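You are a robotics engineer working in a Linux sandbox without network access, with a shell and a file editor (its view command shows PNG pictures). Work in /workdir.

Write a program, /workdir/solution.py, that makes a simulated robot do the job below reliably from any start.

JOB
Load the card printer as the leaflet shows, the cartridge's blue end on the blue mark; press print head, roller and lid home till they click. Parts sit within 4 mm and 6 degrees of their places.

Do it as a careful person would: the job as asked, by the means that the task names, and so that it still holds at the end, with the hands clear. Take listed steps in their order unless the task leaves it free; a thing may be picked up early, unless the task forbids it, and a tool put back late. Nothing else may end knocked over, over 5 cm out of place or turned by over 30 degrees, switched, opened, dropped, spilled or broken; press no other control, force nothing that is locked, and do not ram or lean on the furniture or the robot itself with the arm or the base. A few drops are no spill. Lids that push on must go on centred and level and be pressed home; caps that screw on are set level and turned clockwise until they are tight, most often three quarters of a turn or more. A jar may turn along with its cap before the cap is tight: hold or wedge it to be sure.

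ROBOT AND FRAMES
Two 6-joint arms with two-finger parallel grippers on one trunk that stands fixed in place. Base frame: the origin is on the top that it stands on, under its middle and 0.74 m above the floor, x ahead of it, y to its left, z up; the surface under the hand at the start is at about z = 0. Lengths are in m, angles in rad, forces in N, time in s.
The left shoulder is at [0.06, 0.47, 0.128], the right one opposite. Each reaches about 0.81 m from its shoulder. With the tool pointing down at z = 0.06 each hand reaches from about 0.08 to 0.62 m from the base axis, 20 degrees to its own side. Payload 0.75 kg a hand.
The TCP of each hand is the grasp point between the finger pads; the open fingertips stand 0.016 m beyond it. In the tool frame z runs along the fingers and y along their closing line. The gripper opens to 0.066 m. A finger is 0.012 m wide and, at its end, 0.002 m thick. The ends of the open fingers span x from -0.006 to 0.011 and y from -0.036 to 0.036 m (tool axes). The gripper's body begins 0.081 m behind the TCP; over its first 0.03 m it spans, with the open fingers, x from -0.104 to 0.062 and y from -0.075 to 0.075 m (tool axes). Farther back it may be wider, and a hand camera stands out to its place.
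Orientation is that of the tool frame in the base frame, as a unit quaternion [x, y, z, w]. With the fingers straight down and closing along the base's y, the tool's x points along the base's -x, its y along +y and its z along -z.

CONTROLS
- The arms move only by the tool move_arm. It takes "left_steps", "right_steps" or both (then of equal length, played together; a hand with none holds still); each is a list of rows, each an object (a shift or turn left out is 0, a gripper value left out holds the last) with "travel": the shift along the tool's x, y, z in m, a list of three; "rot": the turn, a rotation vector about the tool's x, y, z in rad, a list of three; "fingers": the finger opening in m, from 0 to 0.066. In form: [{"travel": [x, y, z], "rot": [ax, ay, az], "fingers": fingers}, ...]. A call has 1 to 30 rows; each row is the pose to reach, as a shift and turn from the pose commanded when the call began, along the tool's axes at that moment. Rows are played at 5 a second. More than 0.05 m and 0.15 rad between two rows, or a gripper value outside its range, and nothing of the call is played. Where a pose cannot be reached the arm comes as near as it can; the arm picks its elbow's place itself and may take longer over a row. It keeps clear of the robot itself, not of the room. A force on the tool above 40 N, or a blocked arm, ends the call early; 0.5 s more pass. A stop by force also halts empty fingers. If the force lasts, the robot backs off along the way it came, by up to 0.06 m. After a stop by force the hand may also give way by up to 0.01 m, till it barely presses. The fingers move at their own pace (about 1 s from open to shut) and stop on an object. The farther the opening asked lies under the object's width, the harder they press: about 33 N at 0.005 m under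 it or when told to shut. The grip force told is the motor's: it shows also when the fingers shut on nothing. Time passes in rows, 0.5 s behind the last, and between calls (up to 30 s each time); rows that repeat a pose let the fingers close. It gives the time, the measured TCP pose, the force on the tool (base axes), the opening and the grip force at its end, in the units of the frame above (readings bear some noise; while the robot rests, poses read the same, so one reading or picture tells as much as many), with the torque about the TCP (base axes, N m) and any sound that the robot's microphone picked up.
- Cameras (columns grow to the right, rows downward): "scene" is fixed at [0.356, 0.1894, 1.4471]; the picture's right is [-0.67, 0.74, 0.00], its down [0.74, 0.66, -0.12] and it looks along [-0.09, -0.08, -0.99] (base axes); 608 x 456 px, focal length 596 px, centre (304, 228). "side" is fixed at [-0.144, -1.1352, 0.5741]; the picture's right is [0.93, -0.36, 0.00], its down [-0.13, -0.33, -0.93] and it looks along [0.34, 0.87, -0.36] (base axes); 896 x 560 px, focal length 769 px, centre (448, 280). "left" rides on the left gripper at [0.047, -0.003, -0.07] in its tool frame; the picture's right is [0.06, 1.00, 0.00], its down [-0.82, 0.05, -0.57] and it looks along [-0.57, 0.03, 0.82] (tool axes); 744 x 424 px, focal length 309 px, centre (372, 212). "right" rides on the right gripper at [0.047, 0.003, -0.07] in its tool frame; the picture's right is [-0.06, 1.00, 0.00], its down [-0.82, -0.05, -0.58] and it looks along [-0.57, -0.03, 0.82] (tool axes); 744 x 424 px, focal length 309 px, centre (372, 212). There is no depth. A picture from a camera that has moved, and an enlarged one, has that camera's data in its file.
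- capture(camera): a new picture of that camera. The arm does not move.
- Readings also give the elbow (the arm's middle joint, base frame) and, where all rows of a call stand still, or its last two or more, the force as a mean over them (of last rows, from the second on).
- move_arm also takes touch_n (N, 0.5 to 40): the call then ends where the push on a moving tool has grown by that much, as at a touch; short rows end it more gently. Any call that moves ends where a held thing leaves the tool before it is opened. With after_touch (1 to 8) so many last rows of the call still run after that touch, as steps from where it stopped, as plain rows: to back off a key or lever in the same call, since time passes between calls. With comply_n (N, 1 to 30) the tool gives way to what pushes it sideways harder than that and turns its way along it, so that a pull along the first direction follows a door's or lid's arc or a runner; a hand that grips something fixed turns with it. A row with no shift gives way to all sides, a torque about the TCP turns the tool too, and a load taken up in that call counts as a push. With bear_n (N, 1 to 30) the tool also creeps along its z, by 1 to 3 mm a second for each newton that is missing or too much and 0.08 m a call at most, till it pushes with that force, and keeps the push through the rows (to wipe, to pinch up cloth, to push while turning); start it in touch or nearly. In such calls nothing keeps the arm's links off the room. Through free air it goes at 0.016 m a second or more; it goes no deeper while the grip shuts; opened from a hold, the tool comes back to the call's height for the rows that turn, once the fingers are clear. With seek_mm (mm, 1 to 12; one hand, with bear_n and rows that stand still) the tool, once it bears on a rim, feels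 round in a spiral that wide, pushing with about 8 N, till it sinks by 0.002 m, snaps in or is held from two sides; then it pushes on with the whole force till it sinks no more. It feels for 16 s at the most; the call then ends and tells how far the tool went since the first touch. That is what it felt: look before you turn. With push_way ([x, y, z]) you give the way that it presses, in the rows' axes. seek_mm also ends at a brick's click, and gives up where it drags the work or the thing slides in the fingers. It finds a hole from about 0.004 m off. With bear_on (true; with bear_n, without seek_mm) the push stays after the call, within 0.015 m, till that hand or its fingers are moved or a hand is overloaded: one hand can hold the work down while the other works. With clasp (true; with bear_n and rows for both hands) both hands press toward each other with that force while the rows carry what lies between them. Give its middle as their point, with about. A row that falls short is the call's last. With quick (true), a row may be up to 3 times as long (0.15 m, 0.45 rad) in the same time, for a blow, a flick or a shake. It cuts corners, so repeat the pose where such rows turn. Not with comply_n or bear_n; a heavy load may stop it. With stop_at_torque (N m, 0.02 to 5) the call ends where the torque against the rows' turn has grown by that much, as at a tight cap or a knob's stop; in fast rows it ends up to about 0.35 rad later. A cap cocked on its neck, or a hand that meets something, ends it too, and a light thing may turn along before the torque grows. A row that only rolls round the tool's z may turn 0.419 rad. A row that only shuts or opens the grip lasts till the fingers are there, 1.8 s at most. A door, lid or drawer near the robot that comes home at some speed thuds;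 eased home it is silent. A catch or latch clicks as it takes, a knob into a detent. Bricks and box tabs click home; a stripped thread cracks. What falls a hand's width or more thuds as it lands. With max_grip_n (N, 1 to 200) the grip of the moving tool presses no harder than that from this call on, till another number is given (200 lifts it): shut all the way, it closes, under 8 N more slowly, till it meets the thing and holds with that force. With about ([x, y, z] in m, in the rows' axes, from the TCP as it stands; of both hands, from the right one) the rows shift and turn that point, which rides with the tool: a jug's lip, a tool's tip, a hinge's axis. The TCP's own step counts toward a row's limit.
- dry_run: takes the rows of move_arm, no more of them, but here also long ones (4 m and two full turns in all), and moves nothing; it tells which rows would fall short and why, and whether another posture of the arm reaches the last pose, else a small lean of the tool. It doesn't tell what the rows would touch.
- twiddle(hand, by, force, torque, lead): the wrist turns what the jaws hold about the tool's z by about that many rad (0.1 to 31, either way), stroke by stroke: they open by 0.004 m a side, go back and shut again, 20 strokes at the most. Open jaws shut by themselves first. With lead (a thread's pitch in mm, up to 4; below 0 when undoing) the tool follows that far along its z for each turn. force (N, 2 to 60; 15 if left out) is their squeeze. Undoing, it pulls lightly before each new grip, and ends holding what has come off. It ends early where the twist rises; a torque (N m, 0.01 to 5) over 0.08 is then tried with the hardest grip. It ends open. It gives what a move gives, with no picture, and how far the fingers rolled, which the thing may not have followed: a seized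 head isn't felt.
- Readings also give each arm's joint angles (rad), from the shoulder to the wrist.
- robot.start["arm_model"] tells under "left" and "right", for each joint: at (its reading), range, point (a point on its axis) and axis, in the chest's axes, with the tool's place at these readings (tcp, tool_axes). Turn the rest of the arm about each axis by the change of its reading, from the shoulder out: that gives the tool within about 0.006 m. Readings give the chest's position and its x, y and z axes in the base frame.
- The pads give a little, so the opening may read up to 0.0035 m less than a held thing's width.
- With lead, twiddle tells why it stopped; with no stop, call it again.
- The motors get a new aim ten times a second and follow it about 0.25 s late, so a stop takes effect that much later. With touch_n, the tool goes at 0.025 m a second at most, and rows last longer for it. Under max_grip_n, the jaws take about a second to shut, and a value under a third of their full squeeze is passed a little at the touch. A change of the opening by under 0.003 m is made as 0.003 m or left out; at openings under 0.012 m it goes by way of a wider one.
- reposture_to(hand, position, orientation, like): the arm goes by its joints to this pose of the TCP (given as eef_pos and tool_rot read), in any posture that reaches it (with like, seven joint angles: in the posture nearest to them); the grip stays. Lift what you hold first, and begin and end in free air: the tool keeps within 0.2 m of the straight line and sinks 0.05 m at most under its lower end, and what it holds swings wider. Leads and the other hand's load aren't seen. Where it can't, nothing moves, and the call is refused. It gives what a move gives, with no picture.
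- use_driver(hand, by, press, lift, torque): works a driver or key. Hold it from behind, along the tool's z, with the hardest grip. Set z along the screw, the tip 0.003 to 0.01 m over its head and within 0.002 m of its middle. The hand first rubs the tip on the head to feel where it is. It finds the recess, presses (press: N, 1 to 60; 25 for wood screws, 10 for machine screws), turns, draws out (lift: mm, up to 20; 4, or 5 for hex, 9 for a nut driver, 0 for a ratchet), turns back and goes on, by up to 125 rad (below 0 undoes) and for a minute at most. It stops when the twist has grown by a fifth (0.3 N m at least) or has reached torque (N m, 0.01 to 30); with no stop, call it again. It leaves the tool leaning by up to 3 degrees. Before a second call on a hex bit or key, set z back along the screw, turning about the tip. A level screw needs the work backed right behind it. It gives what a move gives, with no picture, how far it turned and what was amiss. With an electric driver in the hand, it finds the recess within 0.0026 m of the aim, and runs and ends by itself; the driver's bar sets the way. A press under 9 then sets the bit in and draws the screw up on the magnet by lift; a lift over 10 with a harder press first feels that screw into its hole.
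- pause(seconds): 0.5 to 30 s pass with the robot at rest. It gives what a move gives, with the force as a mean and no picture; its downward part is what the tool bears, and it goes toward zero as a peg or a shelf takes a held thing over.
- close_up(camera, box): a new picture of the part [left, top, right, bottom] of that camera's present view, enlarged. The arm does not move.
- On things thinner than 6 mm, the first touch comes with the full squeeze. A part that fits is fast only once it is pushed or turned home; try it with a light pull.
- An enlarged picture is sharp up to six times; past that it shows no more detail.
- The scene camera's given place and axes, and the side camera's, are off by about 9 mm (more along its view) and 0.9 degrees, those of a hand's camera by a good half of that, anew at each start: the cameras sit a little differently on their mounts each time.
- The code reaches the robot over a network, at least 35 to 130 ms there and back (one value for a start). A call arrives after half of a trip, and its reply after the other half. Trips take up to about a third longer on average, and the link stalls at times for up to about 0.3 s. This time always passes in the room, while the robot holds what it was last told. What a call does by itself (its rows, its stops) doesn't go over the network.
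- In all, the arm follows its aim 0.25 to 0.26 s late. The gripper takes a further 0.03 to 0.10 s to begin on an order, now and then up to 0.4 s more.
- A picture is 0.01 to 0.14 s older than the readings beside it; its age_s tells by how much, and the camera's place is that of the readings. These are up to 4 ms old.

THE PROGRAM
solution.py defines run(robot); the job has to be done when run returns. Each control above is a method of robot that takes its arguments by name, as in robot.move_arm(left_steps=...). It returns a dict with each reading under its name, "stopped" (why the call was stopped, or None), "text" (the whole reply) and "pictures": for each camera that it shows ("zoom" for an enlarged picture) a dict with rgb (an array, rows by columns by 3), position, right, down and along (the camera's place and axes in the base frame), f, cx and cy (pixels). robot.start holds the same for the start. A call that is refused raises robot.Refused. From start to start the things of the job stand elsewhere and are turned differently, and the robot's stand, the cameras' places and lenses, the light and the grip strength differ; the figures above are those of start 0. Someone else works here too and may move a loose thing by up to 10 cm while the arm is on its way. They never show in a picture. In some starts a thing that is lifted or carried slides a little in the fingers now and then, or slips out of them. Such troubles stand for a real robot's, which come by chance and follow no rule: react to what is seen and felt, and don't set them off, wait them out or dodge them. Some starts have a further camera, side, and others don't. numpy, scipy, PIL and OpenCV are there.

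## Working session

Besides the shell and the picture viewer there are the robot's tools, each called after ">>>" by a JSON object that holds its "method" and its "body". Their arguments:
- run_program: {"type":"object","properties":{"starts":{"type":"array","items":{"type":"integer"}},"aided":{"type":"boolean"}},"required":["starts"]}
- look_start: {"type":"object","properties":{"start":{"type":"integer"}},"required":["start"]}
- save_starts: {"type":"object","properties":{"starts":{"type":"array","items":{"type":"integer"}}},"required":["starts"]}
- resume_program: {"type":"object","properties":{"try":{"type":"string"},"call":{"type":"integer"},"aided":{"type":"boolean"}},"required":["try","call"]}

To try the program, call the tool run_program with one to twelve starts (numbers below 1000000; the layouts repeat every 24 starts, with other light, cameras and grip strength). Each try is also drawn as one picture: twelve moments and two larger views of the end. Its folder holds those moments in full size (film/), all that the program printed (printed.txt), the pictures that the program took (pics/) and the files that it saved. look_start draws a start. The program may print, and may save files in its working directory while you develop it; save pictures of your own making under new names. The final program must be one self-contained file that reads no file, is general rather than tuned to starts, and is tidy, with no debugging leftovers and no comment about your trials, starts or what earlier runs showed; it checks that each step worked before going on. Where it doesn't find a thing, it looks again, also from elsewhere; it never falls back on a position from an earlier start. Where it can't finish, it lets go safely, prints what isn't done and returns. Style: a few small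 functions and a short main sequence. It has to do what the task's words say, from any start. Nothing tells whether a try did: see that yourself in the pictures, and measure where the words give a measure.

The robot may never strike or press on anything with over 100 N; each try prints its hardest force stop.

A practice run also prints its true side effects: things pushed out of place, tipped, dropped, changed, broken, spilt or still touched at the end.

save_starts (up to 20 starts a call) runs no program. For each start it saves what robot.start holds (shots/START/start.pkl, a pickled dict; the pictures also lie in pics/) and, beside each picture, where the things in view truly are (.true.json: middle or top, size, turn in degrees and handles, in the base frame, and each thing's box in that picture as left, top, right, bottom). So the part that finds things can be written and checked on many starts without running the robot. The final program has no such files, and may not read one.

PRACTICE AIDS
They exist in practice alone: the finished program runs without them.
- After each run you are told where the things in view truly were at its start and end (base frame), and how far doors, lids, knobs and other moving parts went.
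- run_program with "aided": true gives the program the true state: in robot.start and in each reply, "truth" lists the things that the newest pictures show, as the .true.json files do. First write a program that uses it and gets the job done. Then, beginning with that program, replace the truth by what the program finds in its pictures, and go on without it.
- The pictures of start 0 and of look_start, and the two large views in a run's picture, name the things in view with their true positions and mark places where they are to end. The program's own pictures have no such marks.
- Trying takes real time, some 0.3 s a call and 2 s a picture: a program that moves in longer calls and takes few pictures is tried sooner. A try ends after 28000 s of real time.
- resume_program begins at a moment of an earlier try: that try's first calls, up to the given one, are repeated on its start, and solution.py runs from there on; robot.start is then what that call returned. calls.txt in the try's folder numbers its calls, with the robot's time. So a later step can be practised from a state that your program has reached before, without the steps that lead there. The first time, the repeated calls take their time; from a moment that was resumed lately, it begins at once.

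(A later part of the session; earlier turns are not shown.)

```bash
cd /workdir && cat src/f_look.py src/g_plan.py
```

```text
# ---------------------------------------------------------------- looking

GOOD, SURE = 0.4, {name: 0.5 for name in SHAPES} | {'printer': 0.43, 'leaflet': 0.66}
RESTING = spreads((20, 20, 0.2), (0.1, 0.1, 8))


def camera_pose(picture):
    T = shift(*picture['position'])
    T[:3, :3] = Rotation.from_matrix(np.transpose([picture[k] for k in ('right', 'down', 'along')])).as_matrix()
    return T


def box_corners(shape):
    return corners(*shape.bounds().T / MM)


def rested(name, T, level=0.):
    """Pose T after the thing has come to rest on a top at that level, in its nearest way."""
    rests = [rest @ turn(2, a) for rest in RESTS[name] for a in (0, np.pi)]
    rest = max(rests, key=lambda R: R[2, :3] @ T[2, :3])
    R = T @ inv(rest)
    return shift(T[0, 3], T[1, 3], level) @ turn(2, np.arctan2(R[1, 0] - R[0, 1], R[0, 0] + R[1, 1])) @ rest


class Cell:
    """The robot, and what it knows of the things around it."""

    def __init__(self, robot):
        self.robot, self.belief, self.lost = robot, Belief(), set(SHAPES)
        self.tables, self.mounts = collections.defaultdict(lambda: np.array([136., 148, 122])), {}
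        self.belief.put('scene camera', None, camera_pose(robot.start['pictures']['scene']), spreads(11, 0.9))
        for hand in SIDE:
            self.belief.add_arm(hand, read_posture(robot.start, hand), camera_pose(robot.start['pictures'][hand]))
            self.mounts[hand] = self.belief.local[hand + ' camera']
        self.arms = {hand: Arm(robot, self.belief, hand) for hand in SIDE}

    def known(self, *but):
        return [name for name in SHAPES if name in self.belief.slot and name not in but]

    def load_of(self, hand):
        return next((name for name in self.known() if self.belief.parent[name] == hand), None)

    def picture(self, camera, around=None, radius=0.):
        """A new view with the robot itself blanked out; the scene's can be enlarged around a place."""
        if around is None:
            shot = self.robot.capture(camera=camera)['pictures'][camera]
        else:
            whole, point = self.robot.start['pictures'][camera], apply(inv(self.belief.pose('scene camera')), around)
            size, middle = np.array(whole['rgb'].shape[1::-1]), np.array([whole['cx'], whole['cy']])
            half = size * np.clip(radius * whole['f'] / point[2] / size[1], 1 / 12, 0.45)
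            middle = np.clip(middle + whole['f'] * point[:2] / point[2], half, size - half)
            shot = self.robot.close_up(camera=camera, box=[*middle - half, *middle + half])['pictures']['zoom']
        view = View(camera + ' camera', shot['rgb'], shot['f'], (shot['cx'] - 0.5, shot['cy'] - 0.5),
                    table_colour(shot['rgb'], self.tables[camera]))
        self.tables[camera] = view.table
        if camera in SIDE:
            self.belief.read(camera, joint_angles(SIDE[camera], camera_pose(shot) @ inv(self.mounts[camera])))
            self.sight_fingers(camera, view)
        back = inv(self.belief.pose(view.camera))
        for hand, arm in self.arms.items():
            pieces = arm_pieces(arm.side, self.belief.readings[hand] + self.belief.offsets[hand], arm.width)
            for piece in pieces[:4] if hand == camera else pieces:
                view.blank(apply(back @ self.belief.local[hand + ' base'], piece), int(view.f / 110) + 1)
        return view

    def sight_fingers(self, hand, view):
        """Find from the open fingers how the hand's camera truly sits."""
        M, doubt = self.belief.expect(hand, view.camera)
        if self.arms[hand].width > 0.06 and not self.load_of(hand) and np.trace(doubt[:3, :3]) > (0.6 * MM) ** 2:
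            doubt = 2 * doubt + np.diag(spreads(0.5, 0.2) ** 2)
            score, M, information = search(fingers_shape(self.arms[hand].width), view, [M], doubt, behind=None)
            if score > GOOD:
                self.belief.learn(hand, view.camera, M, information)

    def hiders(self, name, view):
        return [(SHAPES[other], self.belief.relate(other, view.camera)[0]) for other in self.known(name, *self.lost)]

    def shown(self, name, view, M):
        """The share of a thing's edges that the view should show if it is at M."""
        if not view.shows(view.pixels(apply(M, SHAPES[name].edges[::5, :3])), True).any():
            return 0.
        return (seen_edges(SHAPES[name], view, M, self.hiders(name, view))[3].sum()
                / (seen_edges(SHAPES[name], view, M, (), True)[3].sum() + 1))

    def backdrop(self, name):
        return 'table' if self.belief.parent.get(name) is None and name != 'leaflet' else None

    def sight(self, name, view):
        """Look for a thing where it is thought to be, and learn from what is seen."""
        M, doubt = self.belief.expect(name, view.camera)
        doubt = 3 * doubt + np.diag(spreads(0.7, 0.3) ** 2)
        variances, axes = np.linalg.eigh(doubt[3:, 3:])
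        middle, n = shift(*SHAPES[name].bounds().mean(0)), int(np.sqrt(variances[-1]) / (4 * DEG))
        guesses = [M @ middle @ twist(np.r_[0, 0, 0, axes[:, -1] * k * 6 * DEG]) @ inv(middle) for k in range(-n, n + 1)]
        score, M, information = search(SHAPES[name], view, guesses, doubt, self.hiders(name, view), self.backdrop(name))
        blur = 8 if name == 'leaflet' else 2 if view.camera == 'scene camera' else 1
        return score > GOOD and self.belief.learn(name, view.camera, M, information, blur)

    def spots(self, name, view):
        """Places over the table where the view has most of a thing's key colour."""
        C, size = self.belief.pose(view.camera), SHAPES[name].bounds()[1]
        if KEY_COLOUR[name] is None:
            return np.array(list(itertools.product((0.35, 0.55), (-0.12, 0.12), [0.])))
        grid = np.stack(np.meshgrid(np.arange(0, 0.76, 0.003), np.arange(-0.63, 0.63, 0.003), [size[2] / 2]), -1)[:, :, 0]
        uv = view.pixels(apply(inv(C), grid))
        clear = View(view.camera, view.rgb[:1, :1], view.f, view.centre, view.table, view.free.copy())
        for shape, M in self.hiders(name, view) + [(None, inv(C))]:
            clear.blank(apply(M, POLE if shape is None else box_corners(shape)), 1)
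        amount = view.colours[[TINT[colour] for colour in KEY_COLOUR[name]]].max(0)[view.at(uv)] * clear.shows(uv)
        amount = cv2.GaussianBlur(amount, (0, 0), size[0] / 0.006)
        peaks = np.argwhere((amount == cv2.dilate(amount, np.ones((15, 15)))) & (amount > 0.1))
        return [grid[i, j] for i, j in sorted(peaks, key=lambda p: -amount[tuple(p)])[:3]]

    def match(self, name, view, spot):
        """How well a thing that rests near this spot matches the view at best, and its pose for that."""
        shape, back, found = SHAPES[name], inv(self.belief.pose(view.camera)), []
        far = 70 if KEY_COLOUR[name] is None else 400 * shape.bounds()[1, 0] + 6
        for rest in RESTS[name]:
            centred = shift(*-apply(rest, shape.bounds().mean(0))[:2]) @ rest
            angles = range(-30, 31, 10) if name == 'leaflet' else range(0, 360, 10)
            guesses = [back @ shift(*spot[:2]) @ turn(2, a * DEG) @ centred for a in angles]
            axes = np.kron(np.eye(2), rest[:3, :3])
            doubt = axes.T @ np.diag(spreads((far, far, 4), (1, 1, 8)) ** 2) @ axes
            score, M, _ = search(shape, view, guesses, doubt, self.hiders(name, view), self.backdrop(name))
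            found.append((score * min(1, 0.3 + self.shown(name, view, M)), rested(name, inv(back) @ M)))
        return max(found, key=lambda item: item[0])

    def taken(self, name, T):
        """Whether another thing already stands where this one would be."""
        middle = apply(T, SHAPES[name].bounds().mean(0))
        return any((np.diff(np.vstack([SHAPES[other].bounds(), apply(inv(self.belief.pose(other)), middle)])[[0, 2, 1]],
                            axis=0) > 0).all() for other in self.known(name, *self.lost))

    def discover(self, names, view):
        """Look for lost things anywhere in the view; the best match has the first claim on a place."""
        found = []
        for name in names:
            for spot in self.spots(name, view):
                enlarge = view.camera == 'scene camera' and KEY_COLOUR[name]
                close = self.picture('scene', spot, 0.05 + SHAPES[name].bounds().max()) if enlarge else view
                found.append((*self.match(name, close, spot), name, close))
        for score, T, name, close in sorted(found, key=lambda item: -item[0]):
            if score > SURE[name] and name in self.lost and not self.taken(name, T):
                self.belief.put(name, None, T, RESTING)
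                if self.sight(name, close):
                    self.lost.discard(name)

    def look(self, camera, *wanted, around=None, radius=0.):
        """Take a picture, check on all things in it and search it for the wanted ones. Gives those that were seen."""
        view, seen = self.picture(camera, around, radius), set()
        for name in self.known(*self.lost):
            share = self.shown(name, view, self.belief.relate(name, view.camera)[0])
            if share > 0.25 and self.sight(name, view):
                seen.add(name)
            elif share > 0.7 and self.belief.parent[name] is None:
                self.lost.add(name)
        for group in (['printer'], ['leaflet'], list(SHAPES)[1:-1]):
            self.discover([name for name in group if name in self.lost and name in wanted and not seen.add(name)], view)
        return seen - self.lost
# ---------------------------------------------------------------- planning

Grasp = collections.namedtuple('Grasp', 'hand tool thickness opening')
Move = collections.namedtuple('Move', 'grasp pick goal last')
Seat = collections.namedtuple('Seat', 'holder pose depth grip clicks')

# The parts in the leaflet's order: what takes each, where, how deep it goes in, the grip it bears, whether it clicks.
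SEATS = {
    'head': Seat('printer', shift(0, HEAD_Y * MM, FLOOR * MM) @ turn(2, 90 * DEG), 7.2 * MM, 200, True),
    'roller': Seat('printer', shift(0, ROLLER_Y * MM, FLOOR * MM) @ turn(2, 90 * DEG), 7.2 * MM, 200, True),
    'cartridge': Seat('printer', shift(0, HEAD_Y * MM, FLOOR * MM), 11.4 * MM, 200, False),
    'lid': Seat('printer', shift(0, BAY * MM, 98.5 * MM), 6.5 * MM, 200, True),
    'hopper': Seat('printer', shift(0, TRAY_Y * MM, 60.3 * MM), 11.7 * MM, 20, False),
    'pack': Seat('hopper', shift(z=3 * MM), 53 * MM, 12, False),
    'weight': Seat('hopper', shift(z=33 * MM), 23 * MM, 200, False),
}

# Ways to hold each: the pads' y and z (mm), their heading (0: closing along y), the thickness there, leans (degrees).
STEEP, FLAT = range(0, 41, 10), range(50, 111, 10)
HOLDS = {
    'head': [(0, 20, 0, 28, STEEP), (0, 24, 0, 28, FLAT), (0, 19, 90, 12, STEEP[:3])],
    'roller': [(0, 33, 0, 28, STEEP), (0, 35, 0, 28, FLAT), (0, 32, 90, 12, STEEP)],
    'cartridge': [(0, 51, 0, 12, STEEP), (0, 51, 90, 34, STEEP)],
    'lid': [(0, 43, 90, 12, STEEP)],
    'hopper': [(y, 42, 0, 3, STEEP[:3]) for y in (-45.5, 45.5)],
    'pack': [(0, 20, 90, 54, STEEP[:1])],
    'weight': [(0, 22, 90, 12, STEEP[:4]), (0, 24, 0, 36, STEEP[:3])],
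}
LIFT, BACK = 0.065, shift(z=-0.06)
# In a tight place the hand may come in askew; the part then swings into line with the pads as they close.
SKEWS = [(PAD @ turn(0, roll * DEG) @ turn(2, spin * DEG) @ shift(z=-abs(roll) / 6 * MM) @ inv(PAD), abs(roll) / 12 + abs(spin) / 20)
         for roll in (0, -12, 12) for spin in (0, -20, 20)]
EASE = np.array([0.2, 0.2, 0.6, 0.3, 0.3, 0.3])
TABLE = MM * np.array([[(-2000, -2000, -500), (2000, 2000, 0)]])
FIXTURES = MM * np.array([[(750, -2000, 0), (2000, 2000, 2000)], [(-120, -50, 0), (48, 50, 450)]]
                         + [[(-200, y - across, 0), (60 + ahead, y + across, 20)]
                            for y in (-470, 470) for ahead, across in ((108, 48), (82, 82), (48, 108))])
BULK = {name: shape.boxes for name, shape in SHAPES.items()} | {'leaflet': MM * np.array([[(-153, -213, -200), (153, 213, 3)]])}


def cloud(piece, pitch):
    """Points all through a piece of eight corners."""
    points = piece.reshape(2, 2, 2, 3)
    for axis in range(3):
        a, b = np.moveaxis(points, axis, 0)
        points = np.linspace(a, b, 2 + int(norm(b - a, axis=-1).max() / pitch), axis=axis)
    return points.reshape(-1, 3)


@functools.cache
def hand_cloud(mm, load):
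    """Points of the fingers, the hand, the forearm and a load, each group with the clearance that it should have."""
    return [(np.vstack([cloud(piece, 0.008) for piece in finger_pieces(mm * MM)]), 0.008),
            (np.vstack([cloud(piece, 0.02) for piece in HAND]), 0.018), (cloud(LIMBS[2][1], 0.035), 0.03),
            (cloud(box_corners(SHAPES[load]), 0.02) if load else np.zeros((0, 3)), 0.012)]


def distances(obstacles, points, far=0.06):
    least = np.full(len(points), far)
    for back, boxes in obstacles:
        p = apply(back, points)
        k = np.flatnonzero(((p > boxes.min((0, 1)) - far) & (p < boxes.max((0, 1)) + far)).all(1))
        least[k] = np.minimum(least[k], np.maximum(boxes[:, :1] - p[k], p[k] - boxes[:, 1:]).max(2).min(0))
    return least


def obstacles_but(cell, *names):
    return [(EYE, FIXTURES)] + [(inv(cell.belief.pose(name)), BULK[name]) for name in cell.known(*names)]


def clearance(cell, obstacles, hand, q, width, load=None):
    """How much room the arm has at a posture: 1 is enough, 0 is a touch."""
    belief = cell.belief
    frames = [belief.local[hand + ' base'] @ F for F in links(SIDE[hand], q + belief.offsets[hand])]
    places = frames[-1], frames[-1], frames[2], frames[-1] @ belief.local.get(load, EYE)
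    own = [(inv(frames[i]), piece[None, [0, -1]]) for i, piece in LIMBS[:2]]
    return min(distances(obstacles + own * (F is not frames[2]), apply(F, points)).min(initial=1) / wanted
               for F, (points, wanted) in zip(places, hand_cloud(round(width / MM), load)))


def grasps_of(name):
    return [Grasp(hand, shift(0, y * MM, z * MM) @ turn(2, (heading + flip) * DEG) @ DOWN @ turn(1, tilt * DEG) @ inv(PAD),
                  thickness * MM, min(OPEN, (thickness + 18) * MM))
            for hand in SIDE for y, z, heading, thickness, leans in HOLDS[name] for flip in (0, 180)
            for tilt in sorted({*leans, *(-a for a in leans)})]


def stops(T):
    """The tool's poses at a grasp, lifted from it, and drawn back from it."""
    return T, shift(z=LIFT) @ T, T @ BACK


def lean(T):
    return np.arccos(-T[..., 2, 2].clip(-1, 1))


def strain(cell, hand, T):
    """The cost of working at each tool pose in T, for being near the joints' limits or the table, or leaning."""
    q = cell.belief.posture(hand, np.array(stops(T)))
    margin = np.minimum(q - LOWEST, HIGHEST - q) / EASE
    lowest = (T[:, 2, :3] @ np.vstack(HAND).T).min(1) + T[:, 2, 3]
    cost = ((1 - margin).clip(0) ** 2).sum(2).T @ [1.5, 0.5, 0.5] + lean(T) ** 2 + 3 * (1 - lowest / 0.02).clip(0) ** 2
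    return np.where((margin.min((0, 2)) > 0) & (lowest > 0.008), cost, np.inf)


def free_spots(cell, name):
    """Poses on the table at which a part can be put down, and a cost for how cramped each is."""
    grid = np.array(list(itertools.product(np.arange(0.13, 0.54, 0.04), np.arange(-0.48, 0.49, 0.04), [0.])))
    room = distances(obstacles_but(cell, name), grid + [0, 0, 0.01], 0.25)
    room = room - norm(SHAPES[name].bounds()[1, :2])
    chosen = []
    for k in np.argsort(-room):
        if room[k] > 0.02 and all(norm(grid[k] - grid[j]) > 0.05 for j in chosen):
            chosen.append(k)
    spots = [(shift(*grid[k]) @ turn(2, a * DEG) @ rest, 0.01 / min(room[k], 0.1))
             for k in chosen for a in range(0, 360, 30) for rest in RESTS[name]]
    return [pose for pose, _ in spots], np.array([cost for _, cost in spots])


def resting_place(cell, hand, name):
    """Where the part in this hand is best put down."""
    spots, cramped = free_spots(cell, name)
    tools, obstacles = spots @ inv(cell.belief.local[name]), obstacles_but(cell, name)
    cost = strain(cell, hand, tools) + cramped
    for k in np.argsort(cost)[:np.isfinite(cost).sum()]:
        if all(clearance(cell, obstacles, hand, cell.belief.posture(hand, T), OPEN) > 0.6 for T in stops(tools[k])):
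            return spots[k]
    raise Trouble(f'there is no room for the {name}')


def cheapest_moves(cost, starts, seats):
    """Up to three moves from one of the first poses to a seat, as (pose, grasp) for each pick and each placing."""
    to_go, layers = np.full(len(cost), np.inf), []
    for _ in range(3):
        to_go[:starts], to_go[seats] = np.inf, 0
        placing = cost + to_go[:, None]
        picking = cost + placing.min(0) + 1.2
        to_go = picking.min(1)
        layers.append((picking, placing))
    chain, pose = [], to_go[:starts].argmin()
    while pose not in seats and np.isfinite(to_go[:starts].min()):
        picking, placing = layers.pop()
        grasp = picking[pose].argmin()
        chain += [(pose, grasp), (pose := placing[:, grasp].argmin(), grasp)]
    return chain


def plan(cell, name, failures):
    """How to take a part, and where to put it next: its seat, or a spot from which that can be reached."""
    seat, grasps, obstacles = SEATS[name], grasps_of(name), obstacles_but(cell, name)
    seats = [cell.belief.pose(seat.holder) @ seat.pose @ turn(2, a) for a in ((0,) if name == 'cartridge' else (0, np.pi))]
    spots, cramped = free_spots(cell, name)
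    poses, ends = np.array([cell.belief.pose(name)] * len(SKEWS) + seats + spots), len(SKEWS) + np.arange(len(seats))
    tools = poses[:, None] @ [grasp.tool for grasp in grasps]
    tools[:len(SKEWS)] @= np.array([skew for skew, _ in SKEWS])[:, None]
    cost = np.array([strain(cell, grasp.hand, tools[:, k]) + 0.7 * sum(np.allclose(grasp.tool, failed.tool)
                     for failed in failures if failed.hand == grasp.hand) for k, grasp in enumerate(grasps)]).T
    cost[ends] = 2 * cost[ends] + (lean(tools[ends]) / (32 * DEG)) ** 4
    cost += np.r_[[extra for _, extra in SKEWS], [0] * len(seats), cramped][:, None]
    checked = set()
    while (chain := cheapest_moves(cost, len(SKEWS), ends)) and not checked.issuperset(chain):
        for pose, k in set(chain) - checked:
            hand, opening = grasps[k].hand, grasps[k].opening
            room = min(clearance(cell, obstacles, hand, cell.belief.posture(hand, T), opening) for T in stops(tools[pose, k]))
            cost[pose, k] += 3 * max(0, 1 - room) ** 2 if room > 0.25 else np.inf
        checked.update(chain)
    if not chain:
        raise Trouble(f'no hand can move the {name}')
    (start, k), (goal, _) = chain[:2]
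    return Move(grasps[k], grasps[k].tool @ SKEWS[start][0], poses[goal], goal in ends)


def travel(cell, arm, T):
    """Take the tool to T, over and round all that is in the way."""
    belief, hand, load = cell.belief, arm.hand, cell.load_of(arm.hand)
    obstacles, shoulder = obstacles_but(cell, load) + [(EYE, TABLE)], np.array([0.06, 0.47 * arm.side])

    def raised(q, height, reach):
        V = belief.tool(hand, q)
        out = V[:2, 3] - shoulder
        V[:3, 3] = *(shoulder + unit(out) * np.clip(norm(out), 0.2, reach)), max(V[2, 3], height)
        return belief.posture(hand, V).clip(LOWEST, HIGHEST)

    def risk(path):
        postures = [q for a, b in zip(path, path[1:]) for q in strides(arm.side, a, b, 0.03)]
        return sum(0.02 + max(0, 1.8 - clearance(cell, obstacles, hand, q, arm.width, load)) ** 3 for q in postures)

    a, b = arm.goal, belief.posture(hand, T).clip(LOWEST, HIGHEST)
    levels = ((0.13, 0.6), (0.19, 0.56), (0.25, 0.5), (0.3, 0.42), (0.3, 0.3))
    path = min([[a, b]] + [[a, raised(a, *level), raised(b, *level), b] for level in levels], key=risk)
    arm.follow([q for q in path[1:] for _ in range(2)])


def park(cell, arm):
    T = shift(0.22, 0.5 * arm.side, 0.28) @ DOWN
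    if norm(gap(cell.belief.tool(arm.hand, arm.goal), T)[:3]) > 0.03:
        travel(cell, arm, T)
```

```bash
cd /workdir && cat src/h_task.py wrap.py dev.py build.py
```

```text
# ---------------------------------------------------------------- the job

# Where the left hand looks around from (the right one mirrors it): x, y, heading and lean.
LOOKOUTS = [(0.2, 0.25, -30, 10), (0.25, 0.12, -70, 5), (0.3, 0.42, 0, 0), (0.2, 0.5, -90, 0), (0.42, 0.33, -90, 5),
            (0.36, 0.25, -170, 0), (0.3, 0.25, 80, 0)]


def use(cell, hand):
    """The arm of that hand, with the other one out of its way."""
    park(cell, cell.arms['left' if hand == 'right' else 'right'])
    return cell.arms[hand]


def look_around(cell, lookouts, *wanted):
    for hand, side in SIDE.items():
        for x, y, heading, tilt in lookouts:
            travel(cell, use(cell, hand), shift(x, y * side, 0.27) @ turn(2, heading * side * DEG) @ turn(1, -tilt * DEG) @ DOWN)
            cell.look(hand, *wanted)


def find(cell, *wanted):
    """Search from one place after another till none of these things is lost."""
    for lookout in [None] + LOOKOUTS:
        if cell.lost.isdisjoint(wanted):
            return
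        if lookout:
            look_around(cell, [lookout], *wanted)
        else:
            for arm in cell.arms.values():
                park(cell, arm)
            cell.look('scene', *wanted)
    if cell.lost.intersection(wanted):
        raise Trouble('nowhere to be seen: ' + ', '.join(cell.lost.intersection(wanted)))


def reach_for(cell, name, failures):
    """Bring a hand over a part, till it is seen where the plan has it."""
    for _ in range(5):
        find(cell, 'printer', name)
        planned, move = cell.belief.pose(name), plan(cell, name, failures)
        arm = use(cell, move.grasp.hand)
        arm.grip(OPEN)
        if move.last:
            travel(cell, arm, shift(z=LIFT) @ move.goal @ move.grasp.tool)
            cell.look(arm.hand)
        travel(cell, arm, planned @ move.pick @ BACK)
        cell.belief.loosen(name, spreads(1, 0.5))
        if name not in cell.look(arm.hand, name):
            cell.lost.add(name)
        elif (abs(gap(planned, cell.belief.pose(name))) < spreads(12, 8)).all():
            return arm, move
    raise Trouble(f'the {name} is not where it was seen')


def check_load(cell, arm, name):
    """See how the part sits in the fingers, for it may have slid."""
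    for play in (1, 4):
        cell.belief.loosen(name, play * spreads((1, 0.2, 1), (0.4, 2, 0.4)), inv(cell.belief.local[name]) @ PAD)
        if name in cell.look(arm.hand):
            return
    raise Trouble(f'the {name} is not in the fingers')


def pick_up(cell, arm, name, move):
    belief, grasp = cell.belief, move.grasp
    arm.grip(grasp.opening)
    arm.line(belief.pose(name) @ move.pick @ shift(z=-0.02))
    if name not in cell.look(arm.hand):
        raise Trouble(f'the {name} has gone')
    T = belief.pose(name) @ move.pick
    arm.settle(T, 1.5 * MM)
    miss = untwist(inv(PAD) @ inv(belief.pose(arm.hand)) @ T @ PAD) * [1, 0, 1, 0, 1, 0]
    arm.grip(0., max_grip_n=SEATS[name].grip)
    if abs(arm.width + 1.5 * MM - grasp.thickness) > 3 * MM:
        raise Trouble(f'the fingers missed the {name}')
    belief.put(name, arm.hand, PAD @ twist(miss) @ inv(PAD) @ inv(grasp.tool), spreads(0.7, 1))
    arm.line(shift(z=LIFT) @ T)
    check_load(cell, arm, name)


def let_go(cell, arm, name, opening, holder, pose):
    """Open the fingers and draw back; the part is then thought to be at that pose in its holder."""
    arm.grip(opening)
    cell.belief.put(name, holder, pose, spreads((2, 2, 0.2), (0.1, 0.1, 3)) if holder is None else spreads(1.2, 1.2))
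    arm.line(cell.belief.pose(arm.hand) @ BACK)


def set_down(cell, arm, name, place, opening):
    def tool(height):
        return shift(z=height) @ place @ inv(cell.belief.local[name])

    travel(cell, arm, tool(LIFT))
    check_load(cell, arm, name)
    arm.line(tool(0.012))
    check_load(cell, arm, name)
    arm.line(tool(-1.5 * MM), 4 * MM, free=False)
    let_go(cell, arm, name, opening, None, rested(name, cell.belief.pose(name)))


def insert(cell, arm, name, move):
    belief, seat = cell.belief, SEATS[name]
    goal = min((seat.pose @ turn(2, a) for a in (0, np.pi)), key=lambda S: norm(gap(belief.pose(seat.holder) @ S, move.goal)))

    def tool(height):
        return shift(z=height) @ belief.pose(seat.holder) @ goal @ inv(belief.local[name])

    def off():
        return gap(belief.pose(seat.holder) @ goal, belief.pose(name))

    def sinks_to(height):
        arm.line(tool(height - MM), 3 * MM, free=False)
        for radius in (2 * MM, 3.5 * MM):
            if off()[2] > height + 3 * MM:
                arm.follow([belief.posture(arm.hand, turn(2, a)[:, :] @ shift(radius) @ turn(2, -a) @ tool(height))
                            for a in np.arange(9) * np.pi / 4], free=False)
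        return off()[2] < height + 3 * MM

    travel(cell, arm, tool(max(LIFT, seat.depth + 0.015)))
    check_load(cell, arm, name)
    for _ in range(4):
        arm.line(tool(seat.depth + 8 * MM))
        for _ in range(3):
            check_load(cell, arm, name)
            if abs(off()[2] - seat.depth - 2.5 * MM) < 2 * MM and norm(off()[:2]) < 1.2 * MM and norm(off()[3:]) < 1.5 * DEG:
                break
            arm.settle(tool(seat.depth + 2.5 * MM), 0.8 * MM, 8 * MM)
        if sinks_to(max(0, seat.depth - 8 * MM)):
            if seat.holder == 'hopper':
                arm.settle(tool(2.5 * MM), 0.8 * MM, 8 * MM)
            if seat.depth < 8 * MM or sinks_to(0):
                break
    else:
        raise Trouble(f'the {name} does not go in')
    arm.heard = ''
    for force in (8, 14, 20, 26, 30) if seat.clicks else (3,):
        if 'snap' not in arm.heard and 'click' not in arm.heard:
            arm.follow([arm.goal] * 3, force, free=False)
    arm.follow([arm.goal] * 2, 0, free=False)
    let_go(cell, arm, name, move.grasp.opening, seat.holder, goal)
    cell.look(arm.hand)


def recover(cell, name):
    """Get the hands empty and clear, and the part back on the table if it is still held."""
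    for hand, arm in cell.arms.items():
        if cell.load_of(hand) and arm.width > 1.2 * MM:
            arm.line(shift(z=0.05) @ cell.belief.pose(hand))
            set_down(cell, arm, name, resting_place(cell, hand, name), min(OPEN, arm.width + 0.018))
        else:
            if cell.load_of(hand):
                cell.belief.put(name, None, rested(name, cell.belief.pose(name)), RESTING)
            arm.grip(min(OPEN, arm.width + 0.018))
            if cell.belief.pose(hand)[2, 3] < 0.2:
                arm.line(cell.belief.pose(hand) @ BACK)
    cell.lost.add(name)


def load(cell, name):
    failures = []
    for _ in range(8):
        arm, move = reach_for(cell, name, failures)
        try:
            pick_up(cell, arm, name, move)
            if move.last:
                return insert(cell, arm, name, move)
            set_down(cell, arm, name, move.goal, move.grasp.opening)
        except Trouble:
            failures.append(move.grasp)
            recover(cell, name)
    raise Trouble(f'the {name} is not in')


def run(robot):
    cell = Cell(robot)
    for hand in SIDE:
        cell.picture(hand)
    for arm in cell.arms.values():
        park(cell, arm)
    cell.look('scene', *SHAPES)
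    look_around(cell, LOOKOUTS[:2], *SHAPES)
    find(cell, *SHAPES)
    for name in SEATS:
        load(cell, name)
    for arm in cell.arms.values():
        park(cell, arm)
"""Dev wrapper: runs core.run with logging. Writes trace.txt and overlays oNNN.jpg in the run folder."""
from dev import *
import core, traceback, re
from t3 import err
class Rec:
    def __init__(s,r): s.r=r; s.start=r.start; s.Refused=r.Refused; s.n=0; s.truth={}; s.t=0; s.take(r.start)
    def take(s,a):
        s.fresh=truth([t for t in a.get('truth',[]) or [] if t['name'] in NAME]); s.truth.update(s.fresh); s.raw={NAME.get(t['name']):t for t in a.get('truth',[]) or []}
    def __getattr__(s,n):
        def f(**k):
            a=getattr(s.r,n)(**k); s.n+=1; s.take(a); s.t=a.get('time',s.t)
            if n=='move_arm':
                extra=[l for l in a['text'].split('\n') if not re.match(r'(left_|right_|time:|chest|\w+ joints allow|stops so far|stopped in)',l) and l.strip()]
                if extra or a['stopped']: log('  TEXT',(a['stopped'] or '')[:95],extra)
            return a
        return f
F=None; R=None; C=None; K=[0]; SC=[]
def log(*a): print(f'[{R.n}]',*a,file=F,flush=True)
def fm(x,d=1): return '('+' '.join(f'{v:.{d}f}' for v in x)+')'
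def wrapf(o,n,after=None,before=None):
    f=getattr(o,n)
    def g(*a,**k):
        if before: before(*a,**k)
        try: r=f(*a,**k)
        except Trouble as e:
            if not getattr(e,'said',0): log('TROUBLE in',n,':',e); e.said=1
            raise
        if after: after(r,*a,**k)
        return r
    setattr(o,n,g)
def a_pic(v,c,*a,**k):
    global C; C=c
    if not hasattr(c,'first'): c.first=v
def b_look(c,*a,**k):
    if hasattr(c,'first'): del c.first
    SC.clear()
def a_search(r,shape,*a,**k): a_search.last=r[0]
def a_sight(r,c,n,v): SC.append(f'{n[:3]}{"" if r else "!"}{a_search.last*100:.0f}/{getattr(c.belief,"surprise",0):.0f}')
def a_match(r,c,n,v,s): SC.append(f'?{n[:3]}{r[0]*100:.0f}')
def a_look(seen,c,cam,*w,**k):
    v=c.first; im=cv2.resize((255*(v.rgb/255.)**.7*(.75+.25*v.free[...,None])).astype(np.uint8),None,fx=1,fy=1)
    for n in c.known(*c.lost): draw(n,v,c.belief.relate(n,v.camera)[0],im,1,(255,0,255) if n in seen else (255,255,0),c.hiders(n,v))
    K[0]+=1; cv2.imwrite(f'o{K[0]:03d}.jpg',im[...,::-1],[1,88]); o=''
    ld=cam in SIDE and c.load_of(cam) or (k.get('around') is not None and (c.load_of('left') or c.load_of('right')))
    if ld:
        S=SEATS[ld]; e=min((gap(c.belief.pose(S.holder)@S.pose@turn(2,a),c.belief.pose(ld)) for a in (0,np.pi)),key=lambda e:norm(e[3:]))*U
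        h=c.belief.parent[ld]; o=' inhand '+fm(untwist(inv(PAD)@c.belief.local[ld]@MV[0].grasp.tool@PAD)*U)+(' off '+fm(e) if norm(e[:2])<20 else '')
        if ld in R.raw and S.holder in R.truth and norm(e[:2])<20:
            t=R.raw[ld]; H=R.truth[S.holder]; H=shift(*H[:3,3]) if S.holder=='printer' else H
            o+=' true '+fm((np.array(t['centre'])-apply(H@S.pose,np.array([0,0,t['size'][2]/2])))*1e3,0)+f' {t["yaw"]:.0f} {t["tilt"]}'
    if ld and ld in R.raw:
        t=R.raw[ld]; T=c.belief.pose(ld); o+=' ERR '+fm((np.array(t['centre'])-apply(T,np.array([0,0,t['size'][2]/2])))*1e3,0)+f' tilt {t["tilt"]}/{np.arccos(min(1,T[2,2]))/DEG:.0f}'
    log(f' look{K[0]}',cam,' '.join(SC),o)
MV=[None]
def a_plan(m,c,n,f):
    MV[0]=m; log('PLAN',n,m.grasp.hand,f'{m.grasp.thickness*1e3:.0f}','SKEW'*(not np.allclose(m.pick,m.grasp.tool)),f'lean {lean(c.belief.pose(n)@m.pick)/DEG:.0f}>{lean(m.goal@m.grasp.tool)/DEG:.0f}',fm(c.belief.pose(n)[:2,3],2),'>','seat' if m.last else fm(m.goal[:2,3],2),f't={R.t}')
def a_settle(r,a,T,*x,**k): log('  settle',fm(gap(T,a.belief.pose(a.hand))*U),f'{R.n-a.n0} calls')
def b_settle(a,*x,**k): a.n0=R.n
def a_grip(r,a,o,**k): log(f'  grip {o*1e3:.0f} -> {a.width*1e3:.1f} {a.reply[a.hand+"_grip_force"]}N')
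def a_follow(r,a,P,push=0.,free=True,**k):
    if not free: log(f'  touch push {push} lag',fm(gap(a.belief.tool(a.hand,a.goal),a.belief.pose(a.hand))*U),'F',fm(a.reply.get(a.hand+'_mean force',a.reply[a.hand+'_wrist_force']),0))
wrapf(Cell,'picture',a_pic); wrapf(Cell,'look',a_look,b_look); wrapf(core,'search',a_search); wrapf(Cell,'sight',a_sight); wrapf(Cell,'match',a_match)
wrapf(core,'plan',a_plan); wrapf(Arm,'settle',a_settle,b_settle); wrapf(Arm,'grip',a_grip); wrapf(Arm,'follow',a_follow)
for n in ('reach_for','pick_up','set_down','insert','find','check_load','press_home','recover'):
    if hasattr(core,n): wrapf(core,n,None,(lambda n:lambda *a,**k:log(n.upper()))(n) if n in('pick_up','set_down','insert','press_home','recover') else None)
HELD=[]; BLIND=os.path.exists('/workdir/BLIND')
_s=Cell.sight
def sight(c,n,v):
    if c.belief.parent[n] in SIDE:
        HELD.append(dict(name=n,k=K[0]+1,cam=v.camera,rgb=v.rgb,f=v.f,centre=v.centre,table=v.table,free=v.free,M=c.belief.relate(n,v.camera)[0],local=c.belief.local[n],true=R.raw.get(n),pose=c.belief.pose(n),tool=MV[0].grasp.tool))
        if BLIND: return True
    return _s(c,n,v)
Cell.sight=sight
def run(robot):
    global F,R
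    F=open('trace.txt','w'); R=Rec(robot); t=time.time()
    try: core.run(R)
    except Exception: log(traceback.format_exc()); print(traceback.format_exc()[-600:])
    pickle.dump(HELD,open('held.pkl','wb'))
    log(f'END real {time.time()-t:.0f}s')
    for n,t in R.raw.items(): log('  truth',n,t['centre'],t['yaw'],t['tilt'])
import pickle, json, time, os, sys
os.system('python3 /workdir/build.py')
sys.path.insert(0,'/workdir')
from core import *
from mont import mont
np.set_printoptions(precision=2,suppress=True,linewidth=200)
U=np.r_[[1e3]*3,[1/DEG]*3]
def rd(r,h):
    T=shift(*r[h+'_eef_pos']); T[:3,:3]=Rotation.from_quat(r[h+'_tool_rot']).as_matrix(); return T
def campose(pic):
    T=shift(*pic['position']); u,_,vt=np.linalg.svd(np.array([pic['right'],pic['down'],pic['along']]).T); T[:3,:3]=u@vt; return T
def mkview(pic,name='x'):
    v=View(name,pic['rgb'],pic['f'],(pic['cx']-.5,pic['cy']-.5),table_colour(pic['rgb'],np.array([136.,148,122]))); v.pose=campose(pic); return v
NAME={'ribbon cartridge':'cartridge','card hopper':'hopper','blank card pack':'pack','card weight':'weight','print head':'head','cleaning roller':'roller','printer lid':'lid','card printer':'printer','card printer leaflet':'leaflet'}
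def truth(things):
    out={}
    for t in things:
        n=NAME[t['name']]; y=t['yaw']*DEG
        out[n]=shift(*t['centre'])@(turn(2,y)@turn(1,np.pi/2) if t['tilt']>45 else turn(2,y+(0 if n in('head','roller') else np.pi/2)))@shift(z=-t['size'][2]/2)
    return out
def draw(name,v,M,im=None,z=1,col=(255,0,255),others=()):
    if im is None: im=cv2.resize((255*(v.rgb/255.)**.7*(.6+.4*v.free[...,None])).astype(np.uint8),None,fx=z,fy=z,interpolation=cv2.INTER_CUBIC)
    P,uv,n,w=seen_edges(SHAPES[name] if isinstance(name,str) else name,v,M,others)
    for p in (uv+.5)*z-.5: cv2.circle(im,tuple(int(x) for x in p*16),14,col,-1,cv2.LINE_AA,4)
    return im
import glob,sys
parts=sorted(glob.glob('/workdir/src/[a-z]_*.py'))
open('/workdir/core.py','w').write('\n\n'.join(open(p).read() for p in parts))
```

```bash
cd /workdir && ls runs | tail -12 && cat runs/017_start4/trace.txt | cut -c1-190 | head -150
```

```text
014_start8
014_start9
015_start2
016_start2
017_start0
017_start1
017_start3
017_start4
017_start5
017_start6
017_start7
017_start8
[17]  look1 scene ?pri50 ?pri50 ?pri27 ?pri27 pri51/1 ?lea41 ?lea38 ?lea80 ?lea56 lea82/5 ?hea74 ?rol74 ?car70 ?car69 ?lid66 ?hop59 ?hop37 ?hop28 ?pac73 ?pac27 ?pac45 ?wei82 wei82/1 rol69/4 
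[19]  look2 left pri47/12 hea68/2 rol78/0 car65/0 hop60/1 pac78/1 wei80/1 lea71/0 
[21]  look3 left pri62/6 rol74/0 car71/2 lid75/1 hop41/0 lea74/0 
[24]  look4 right pri50/16 hea69/2 rol75/4 car!37/4 lid69/13 hop58/2 lea66/4 
[26]  look5 right pri58/1 rol63/1 car68/0 hop57/1 pac67/0 wei82/2 lea76/0 
[26] PLAN head left 28  lean 10>10 (0.18 0.16) > (0.53 0.48) t=39.4
[27]   grip 66 -> 66.0 0.1N
[29]  look6 left hea61/2 car51/1 pac64/1 wei77/5 
[29] PICK_UP
[30]   grip 46 -> 46.0 0.0N
[32]  look7 left hea55/5 pac51/2 wei75/6 
[33]   settle (0.6 0.0 -0.5 -0.0 0.3 -0.2) 1 calls
[35]   grip 0 -> 26.9 28.0N
[37]  look8 left pac65/0 wei77/1  inhand (0.3 -0.0 -0.6 -0.0 -0.2 -0.0) ERR (-9 -8 -1) tilt 90/90
[37] SET_DOWN
[40]  look9 left car65/3 pac46/5 lea41/0  inhand (0.3 -0.0 -0.6 -0.0 -0.2 -0.0) ERR (-7 -11 1) tilt 89/89
[42]  look10 left car70/0  inhand (0.3 -0.0 -0.6 -0.0 -0.2 -0.0) ERR (-8 -11 1) tilt 90/90
[43]   touch push 0.0 lag (0.8 -1.7 1.1 -0.1 -0.1 0.1) F (1 0 2)
[44]   grip 46 -> 46.0 0.1N
[45] PLAN head left 28  lean 50>40 (0.53 0.48) > (0.53 0.48) t=81.1
[46]   grip 66 -> 66.0 0.1N
[48]  look11 left pri66/2 hea74/0 car57/0 lid44/1 pac!31/1 lea!38/1 
[48] PICK_UP
[49]   grip 46 -> 46.0 0.1N
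[51]  look12 left pri63/1 hea65/0 car51/1 lid49/1 
[52]   settle (0.1 0.7 -0.6 0.2 0.1 0.2) 1 calls
[54]   grip 0 -> 27.1 28.4N
[56]  look13 left lid!38/1 pac66/3 wei74/5  inhand (-1.0 0.0 0.2 0.0 -0.2 0.0) ERR (-8 -11 1) tilt 90/90
[56] SET_DOWN
[59]  look14 left   inhand (-1.0 0.0 0.2 0.0 -0.2 0.0) ERR (-8 -12 -1) tilt 1/1
[61]  look15 left   inhand (-1.0 0.0 0.2 0.0 -0.2 0.0) ERR (-8 -12 -0) tilt 0/0
[62]   touch push 0.0 lag (0.2 -1.5 2.4 -0.0 -0.1 -0.3) F (0 -1 5)
[63]   grip 46 -> 46.1 0.1N
[64] PLAN head left 28  lean 10>10 (0.53 0.48) > seat t=110.7
[65]   grip 66 -> 66.0 0.0N
[67]  look16 left pri62/2 rol76/0 lid64/1 
[70]  look17 left hea!27/1 ?hea58 hea57/0 
[70] PLAN head left 28  lean 10>10 (0.53 0.48) > seat t=129.7
[70]   grip 66 -> 66.0 0.0N
[73]  look18 left pri62/1 rol75/1 lid63/2 
[75]  look19 left hea62/1 
[75] PICK_UP
[76]   grip 46 -> 46.0 0.1N
[78]  look20 left hea59/2 
[80]   settle (0.8 -0.7 0.1 -0.0 0.0 0.1) 2 calls
[82]   grip 0 -> 27.1 28.2N
[84]  look21 left   inhand (1.0 0.0 -0.0 0.0 -0.0 0.0) ERR (-7 -11 1) tilt 0/0
[84] INSERT
[87]  look22 left pri53/1 rol78/1 lid64/1 hop!37/1  inhand (1.0 0.0 -0.0 0.0 -0.0 0.0) off (-4.0 -0.2 62.8 0.3 0.3 -0.5) true (-4 -0 62) 89 1 ERR (-10 -7 0) tilt 1/0
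[89]  look23 left pri46/1 lid60/1  inhand (1.0 0.0 -0.0 0.0 -0.0 0.0) off (-1.6 -2.6 15.6 -0.1 -0.2 -0.5) true (-2 -2 15) 89 0 ERR (-10 -7 0) tilt 0/0
[93]   settle (-0.1 -0.4 0.1 -0.3 0.0 0.3) 4 calls
[94]  look24 left pri52/1 lid62/1  inhand (1.0 0.0 -0.0 0.0 -0.0 0.0) off (-0.1 -0.9 9.1 -0.2 0.1 0.3) true (0 -0 9) 90 0 ERR (-10 -7 1) tilt 0/0
[95]   touch push 0.0 lag (-0.2 -0.3 1.4 0.1 -0.0 -0.2) F (2 -1 4)
[96]   touch push 8 lag (-0.1 -0.3 1.3 0.1 -0.2 -0.2) F (3 -3 14)
[97]   touch push 14 lag (-0.2 -0.2 1.1 -0.2 -0.2 -0.2) F (2 -3 19)
[98]   touch push 20 lag (-0.1 -0.2 1.1 -0.2 -0.3 -0.2) F (1 -2 22)
[99]   TEXT None ['heard: snap']
[99]   touch push 26 lag (-0.2 -0.1 -0.4 -0.1 -0.4 -0.5) F (2 -3 27)
[100]   touch push 0 lag (-0.4 -0.2 -0.3 -0.2 -0.3 -0.5) F (-3 6 0)
[102]   grip 46 -> 32.8 0.0N
[104]  look25 left pri57/1 hea65/1 rol77/1 lid61/0 
[104] PLAN roller right 28  lean 0>0 (0.14 0.04) > (0.53 -0.40) t=195.1
[106]   grip 66 -> 66.0 0.0N
[109]  look26 right rol74/2 
[109] PICK_UP
[110]   grip 46 -> 46.0 0.0N
[112]  look27 right rol65/1 
[114]   settle (0.6 -1.2 0.1 -0.1 0.1 -0.2) 2 calls
[116]   grip 0 -> 26.9 27.8N
[118]  look28 right   inhand (-1.3 0.0 0.1 -0.0 -0.0 -0.0) ERR (-10 -6 1) tilt 90/91
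[118] SET_DOWN
[121]  look29 right   inhand (-1.3 0.0 0.1 -0.0 -0.0 -0.0) ERR (-13 -9 0) tilt 89/90
[123]  look30 right   inhand (-1.3 0.0 0.1 -0.0 -0.0 -0.0) ERR (-12 -9 1) tilt 89/90
[124]   touch push 0.0 lag (0.5 -2.1 1.2 -0.1 0.1 -0.2) F (1 0 3)
[125]   grip 46 -> 45.9 0.0N
[126] PLAN roller right 28  lean 30>60 (0.53 -0.40) > (0.53 -0.40) t=244.9
[127]   grip 66 -> 65.9 0.1N
[130]  look31 right rol77/2 lid49/6 
[130] PICK_UP
[131]   grip 46 -> 45.9 0.1N
[133]  look32 right rol71/2 
[135]   settle (-0.4 1.3 0.7 -0.0 -0.0 0.0) 2 calls
[137]   grip 0 -> 26.9 27.7N
[139]  look33 right lid41/2  inhand (-1.4 0.0 -0.1 0.0 0.0 0.0) ERR (-13 -8 2) tilt 90/91
[139] SET_DOWN
[142]  look34 right pri40/8 pac!27/8  inhand (-1.4 0.0 -0.1 0.0 0.0 0.0) ERR (-12 -11 -1) tilt 1/0
[144]  look35 right lid48/2  inhand (-1.4 0.0 -0.1 0.0 0.0 0.0) ERR (-12 -10 -1) tilt 1/0
[145]   touch push 0.0 lag (1.4 -1.3 1.8 0.3 -0.3 -0.5) F (3 -2 4)
[146]   grip 46 -> 45.9 0.1N
[147] PLAN roller right 28  lean 0>0 (0.53 -0.40) > seat t=284.6
[148]   grip 66 -> 65.9 0.0N
[152]  look36 right pri59/3 lid73/2 hop48/1 
[154]  look37 right rol69/1 lid55/2 
[154] PICK_UP
[155]   grip 46 -> 45.9 0.1N
[157]  look38 right rol67/1 lid49/1 
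[158]   settle (0.3 1.2 -0.4 -0.1 0.2 -0.0) 1 calls
[160]   grip 0 -> 26.9 27.8N
[162]  look39 right lid50/1  inhand (-1.2 0.0 -0.4 0.0 0.1 0.0) ERR (-12 -10 2) tilt 0/0
[162] INSERT
[164]  look40 right pri58/2 lid63/1 hop53/1  inhand (-1.2 0.0 -0.4 0.0 0.1 0.0) off (-3.3 1.8 65.8 -0.1 -0.2 0.4) true (-3 2 67) -89 1 ERR (-10 -8 1) tilt 1/0
[166]  look41 right pri61/2 hop46/2  inhand (-1.2 0.0 -0.4 0.0 0.1 0.0) off (-0.6 -0.3 15.2 0.0 0.0 0.0) true (0 0 16) -90 0 ERR (-9 -8 1) tilt 0/0
[170]   settle (-0.1 -0.2 -0.6 0.1 -0.0 -0.0) 4 calls
[171]  look42 right pri59/1 hop46/1  inhand (-1.2 0.0 -0.4 0.0 0.1 0.0) off (-0.1 -0.0 9.0 0.1 0.0 0.1) true (0 0 10) -90 0 ERR (-10 -8 1) tilt 0/0
[172]   touch push 0.0 lag (0.2 0.1 1.3 0.1 -0.1 0.0) F (-1 1 2)
[173]   touch push 8 lag (0.4 -0.2 -0.2 -0.0 -0.1 -0.3) F (0 1 10)
[174]   TEXT None ['heard: snap']
[174]   touch push 14 lag (-0.0 0.4 -1.3 -0.0 -0.1 -0.3) F (0 1 15)
[175]   touch push 0 lag (-0.0 0.4 -1.3 -0.0 0.1 -0.3) F (0 1 5)
[176]   grip 46 -> 45.9 0.1N
[178]  look43 right pri59/4 rol70/1 lid65/0 hop48/1 
[178] PLAN cartridge left 12  lean 10>10 (0.54 0.23) > seat t=343.6
[181]   grip 66 -> 66.0 0.1N
[183]  look44 left pri59/1 hea66/2 rol76/1 
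[185]  look45 left car74/1 
[185] PICK_UP
[186]   grip 30 -> 30.0 0.0N
[188]  look46 left car66/0 
[189]   settle (-1.0 0.1 0.0 -0.3 0.2 -0.0) 1 calls
[191]   grip 0 -> 11.4 28.0N
[193]  look47 left   inhand (-1.0 0.0 0.2 0.0 -0.1 0.0) ERR (-8 -11 1) tilt 1/1
[193] INSERT
[195]  look48 left   inhand (-1.0 0.0 0.2 0.0 -0.1 0.0) off (-0.3 -1.3 65.1 -0.1 0.2 0.0) true (1 -2 65) -90 0 ERR (-8 -9 0) tilt 0/0
[197]  look49 left rol76/0  inhand (-1.0 0.0 0.2 0.0 -0.1 0.0) off (1.0 0.3 19.0 0.0 -0.1 0.2) true (2 -0 19) -90 0 ERR (-8 -8 0) tilt 0/0
[200]   settle (-0.1 0.8 -0.2 0.2 0.1 0.1) 3 calls
[201]  look50 left rol78/0  inhand (-1.0 0.0 0.2 0.0 -0.1 0.0) off (0.1 1.0 13.6 0.0 0.1 0.1) true (1 1 14) -90 0 ERR (-9 -8 1) tilt 0/0
[202]   touch push 0.0 lag (-0.6 -0.6 1.8 -0.1 0.0 0.1) F (-1 -0 3)
[203]   touch push 0.0 lag (-0.4 -0.6 1.4 -0.1 0.0 0.0) F (-2 0 3)
[204]   touch push 3 lag (-0.4 -0.5 0.5 -0.1 0.0 -0.0) F (-2 3 4)
[205]   touch push 0 lag (-0.4 -0.5 0.5 -0.1 0.0 -0.0) F (-0 -1 4)
[206]   grip 30 -> 30.4 0.0N
[208]  look51 left rol74/1 car73/0 wei82/3 
[208] PLAN lid right 12  lean 20>20 (0.40 -0.46) > seat t=396.7
[210]   grip 66 -> 65.9 0.1N
[213]  look52 right pri65/0 rol72/1 car74/1 hop41/0 
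[215]  look53 right lid70/0 
[215] PICK_UP
[216]   grip 30 -> 29.9 0.0N
[218]  look54 right lid66/0 
[219]   settle (-0.1 1.1 -1.5 -0.1 0.2 0.1) 1 calls
[221]   grip 0 -> 11.4 27.8N
[223]  look55 right   inhand (-0.5 0.0 -1.8 0.0 -0.0 0.0) ERR (-13 -8 1) tilt 0/0
[223] INSERT
[226]  look56 right   inhand (-0.5 0.0 -1.8 0.0 -0.0 0.0) off (-0.5 0.7 65.9 -0.2 0.1 0.2) true (0 1 66) 90 0 ERR (-9 -8 0) tilt 0/0
[228]  look57 right   inhand (-0.5 0.0 -1.8 0.0 -0.0 0.0) off (-0.8 1.3 13.6 0.3 -0.1 0.5) true (0 2 14) 90 0 ERR (-9 -7 1) tilt 0/0
[232]   settle (-0.1 -0.1 -0.2 0.0 -0.0 0.1) 4 calls
[233]  look58 right   inhand (-0.5 0.0 -1.8 0.0 -0.0 0.0) off (0.1 -0.2 8.5 0.1 -0.0 0.1) true (1 0 9) 90 0 ERR (-9 -8 1) tilt 0/0
[234]   touch push 0.0 lag (-0.2 0.4 1.4 0.1 0.0 0.2) F (-1 -0 4)
[235]   touch push 8 lag (-0.2 0.2 1.2 0.2 0.1 0.2) F (-2 -1 11)
[236]   TEXT None ['heard: snap']
```

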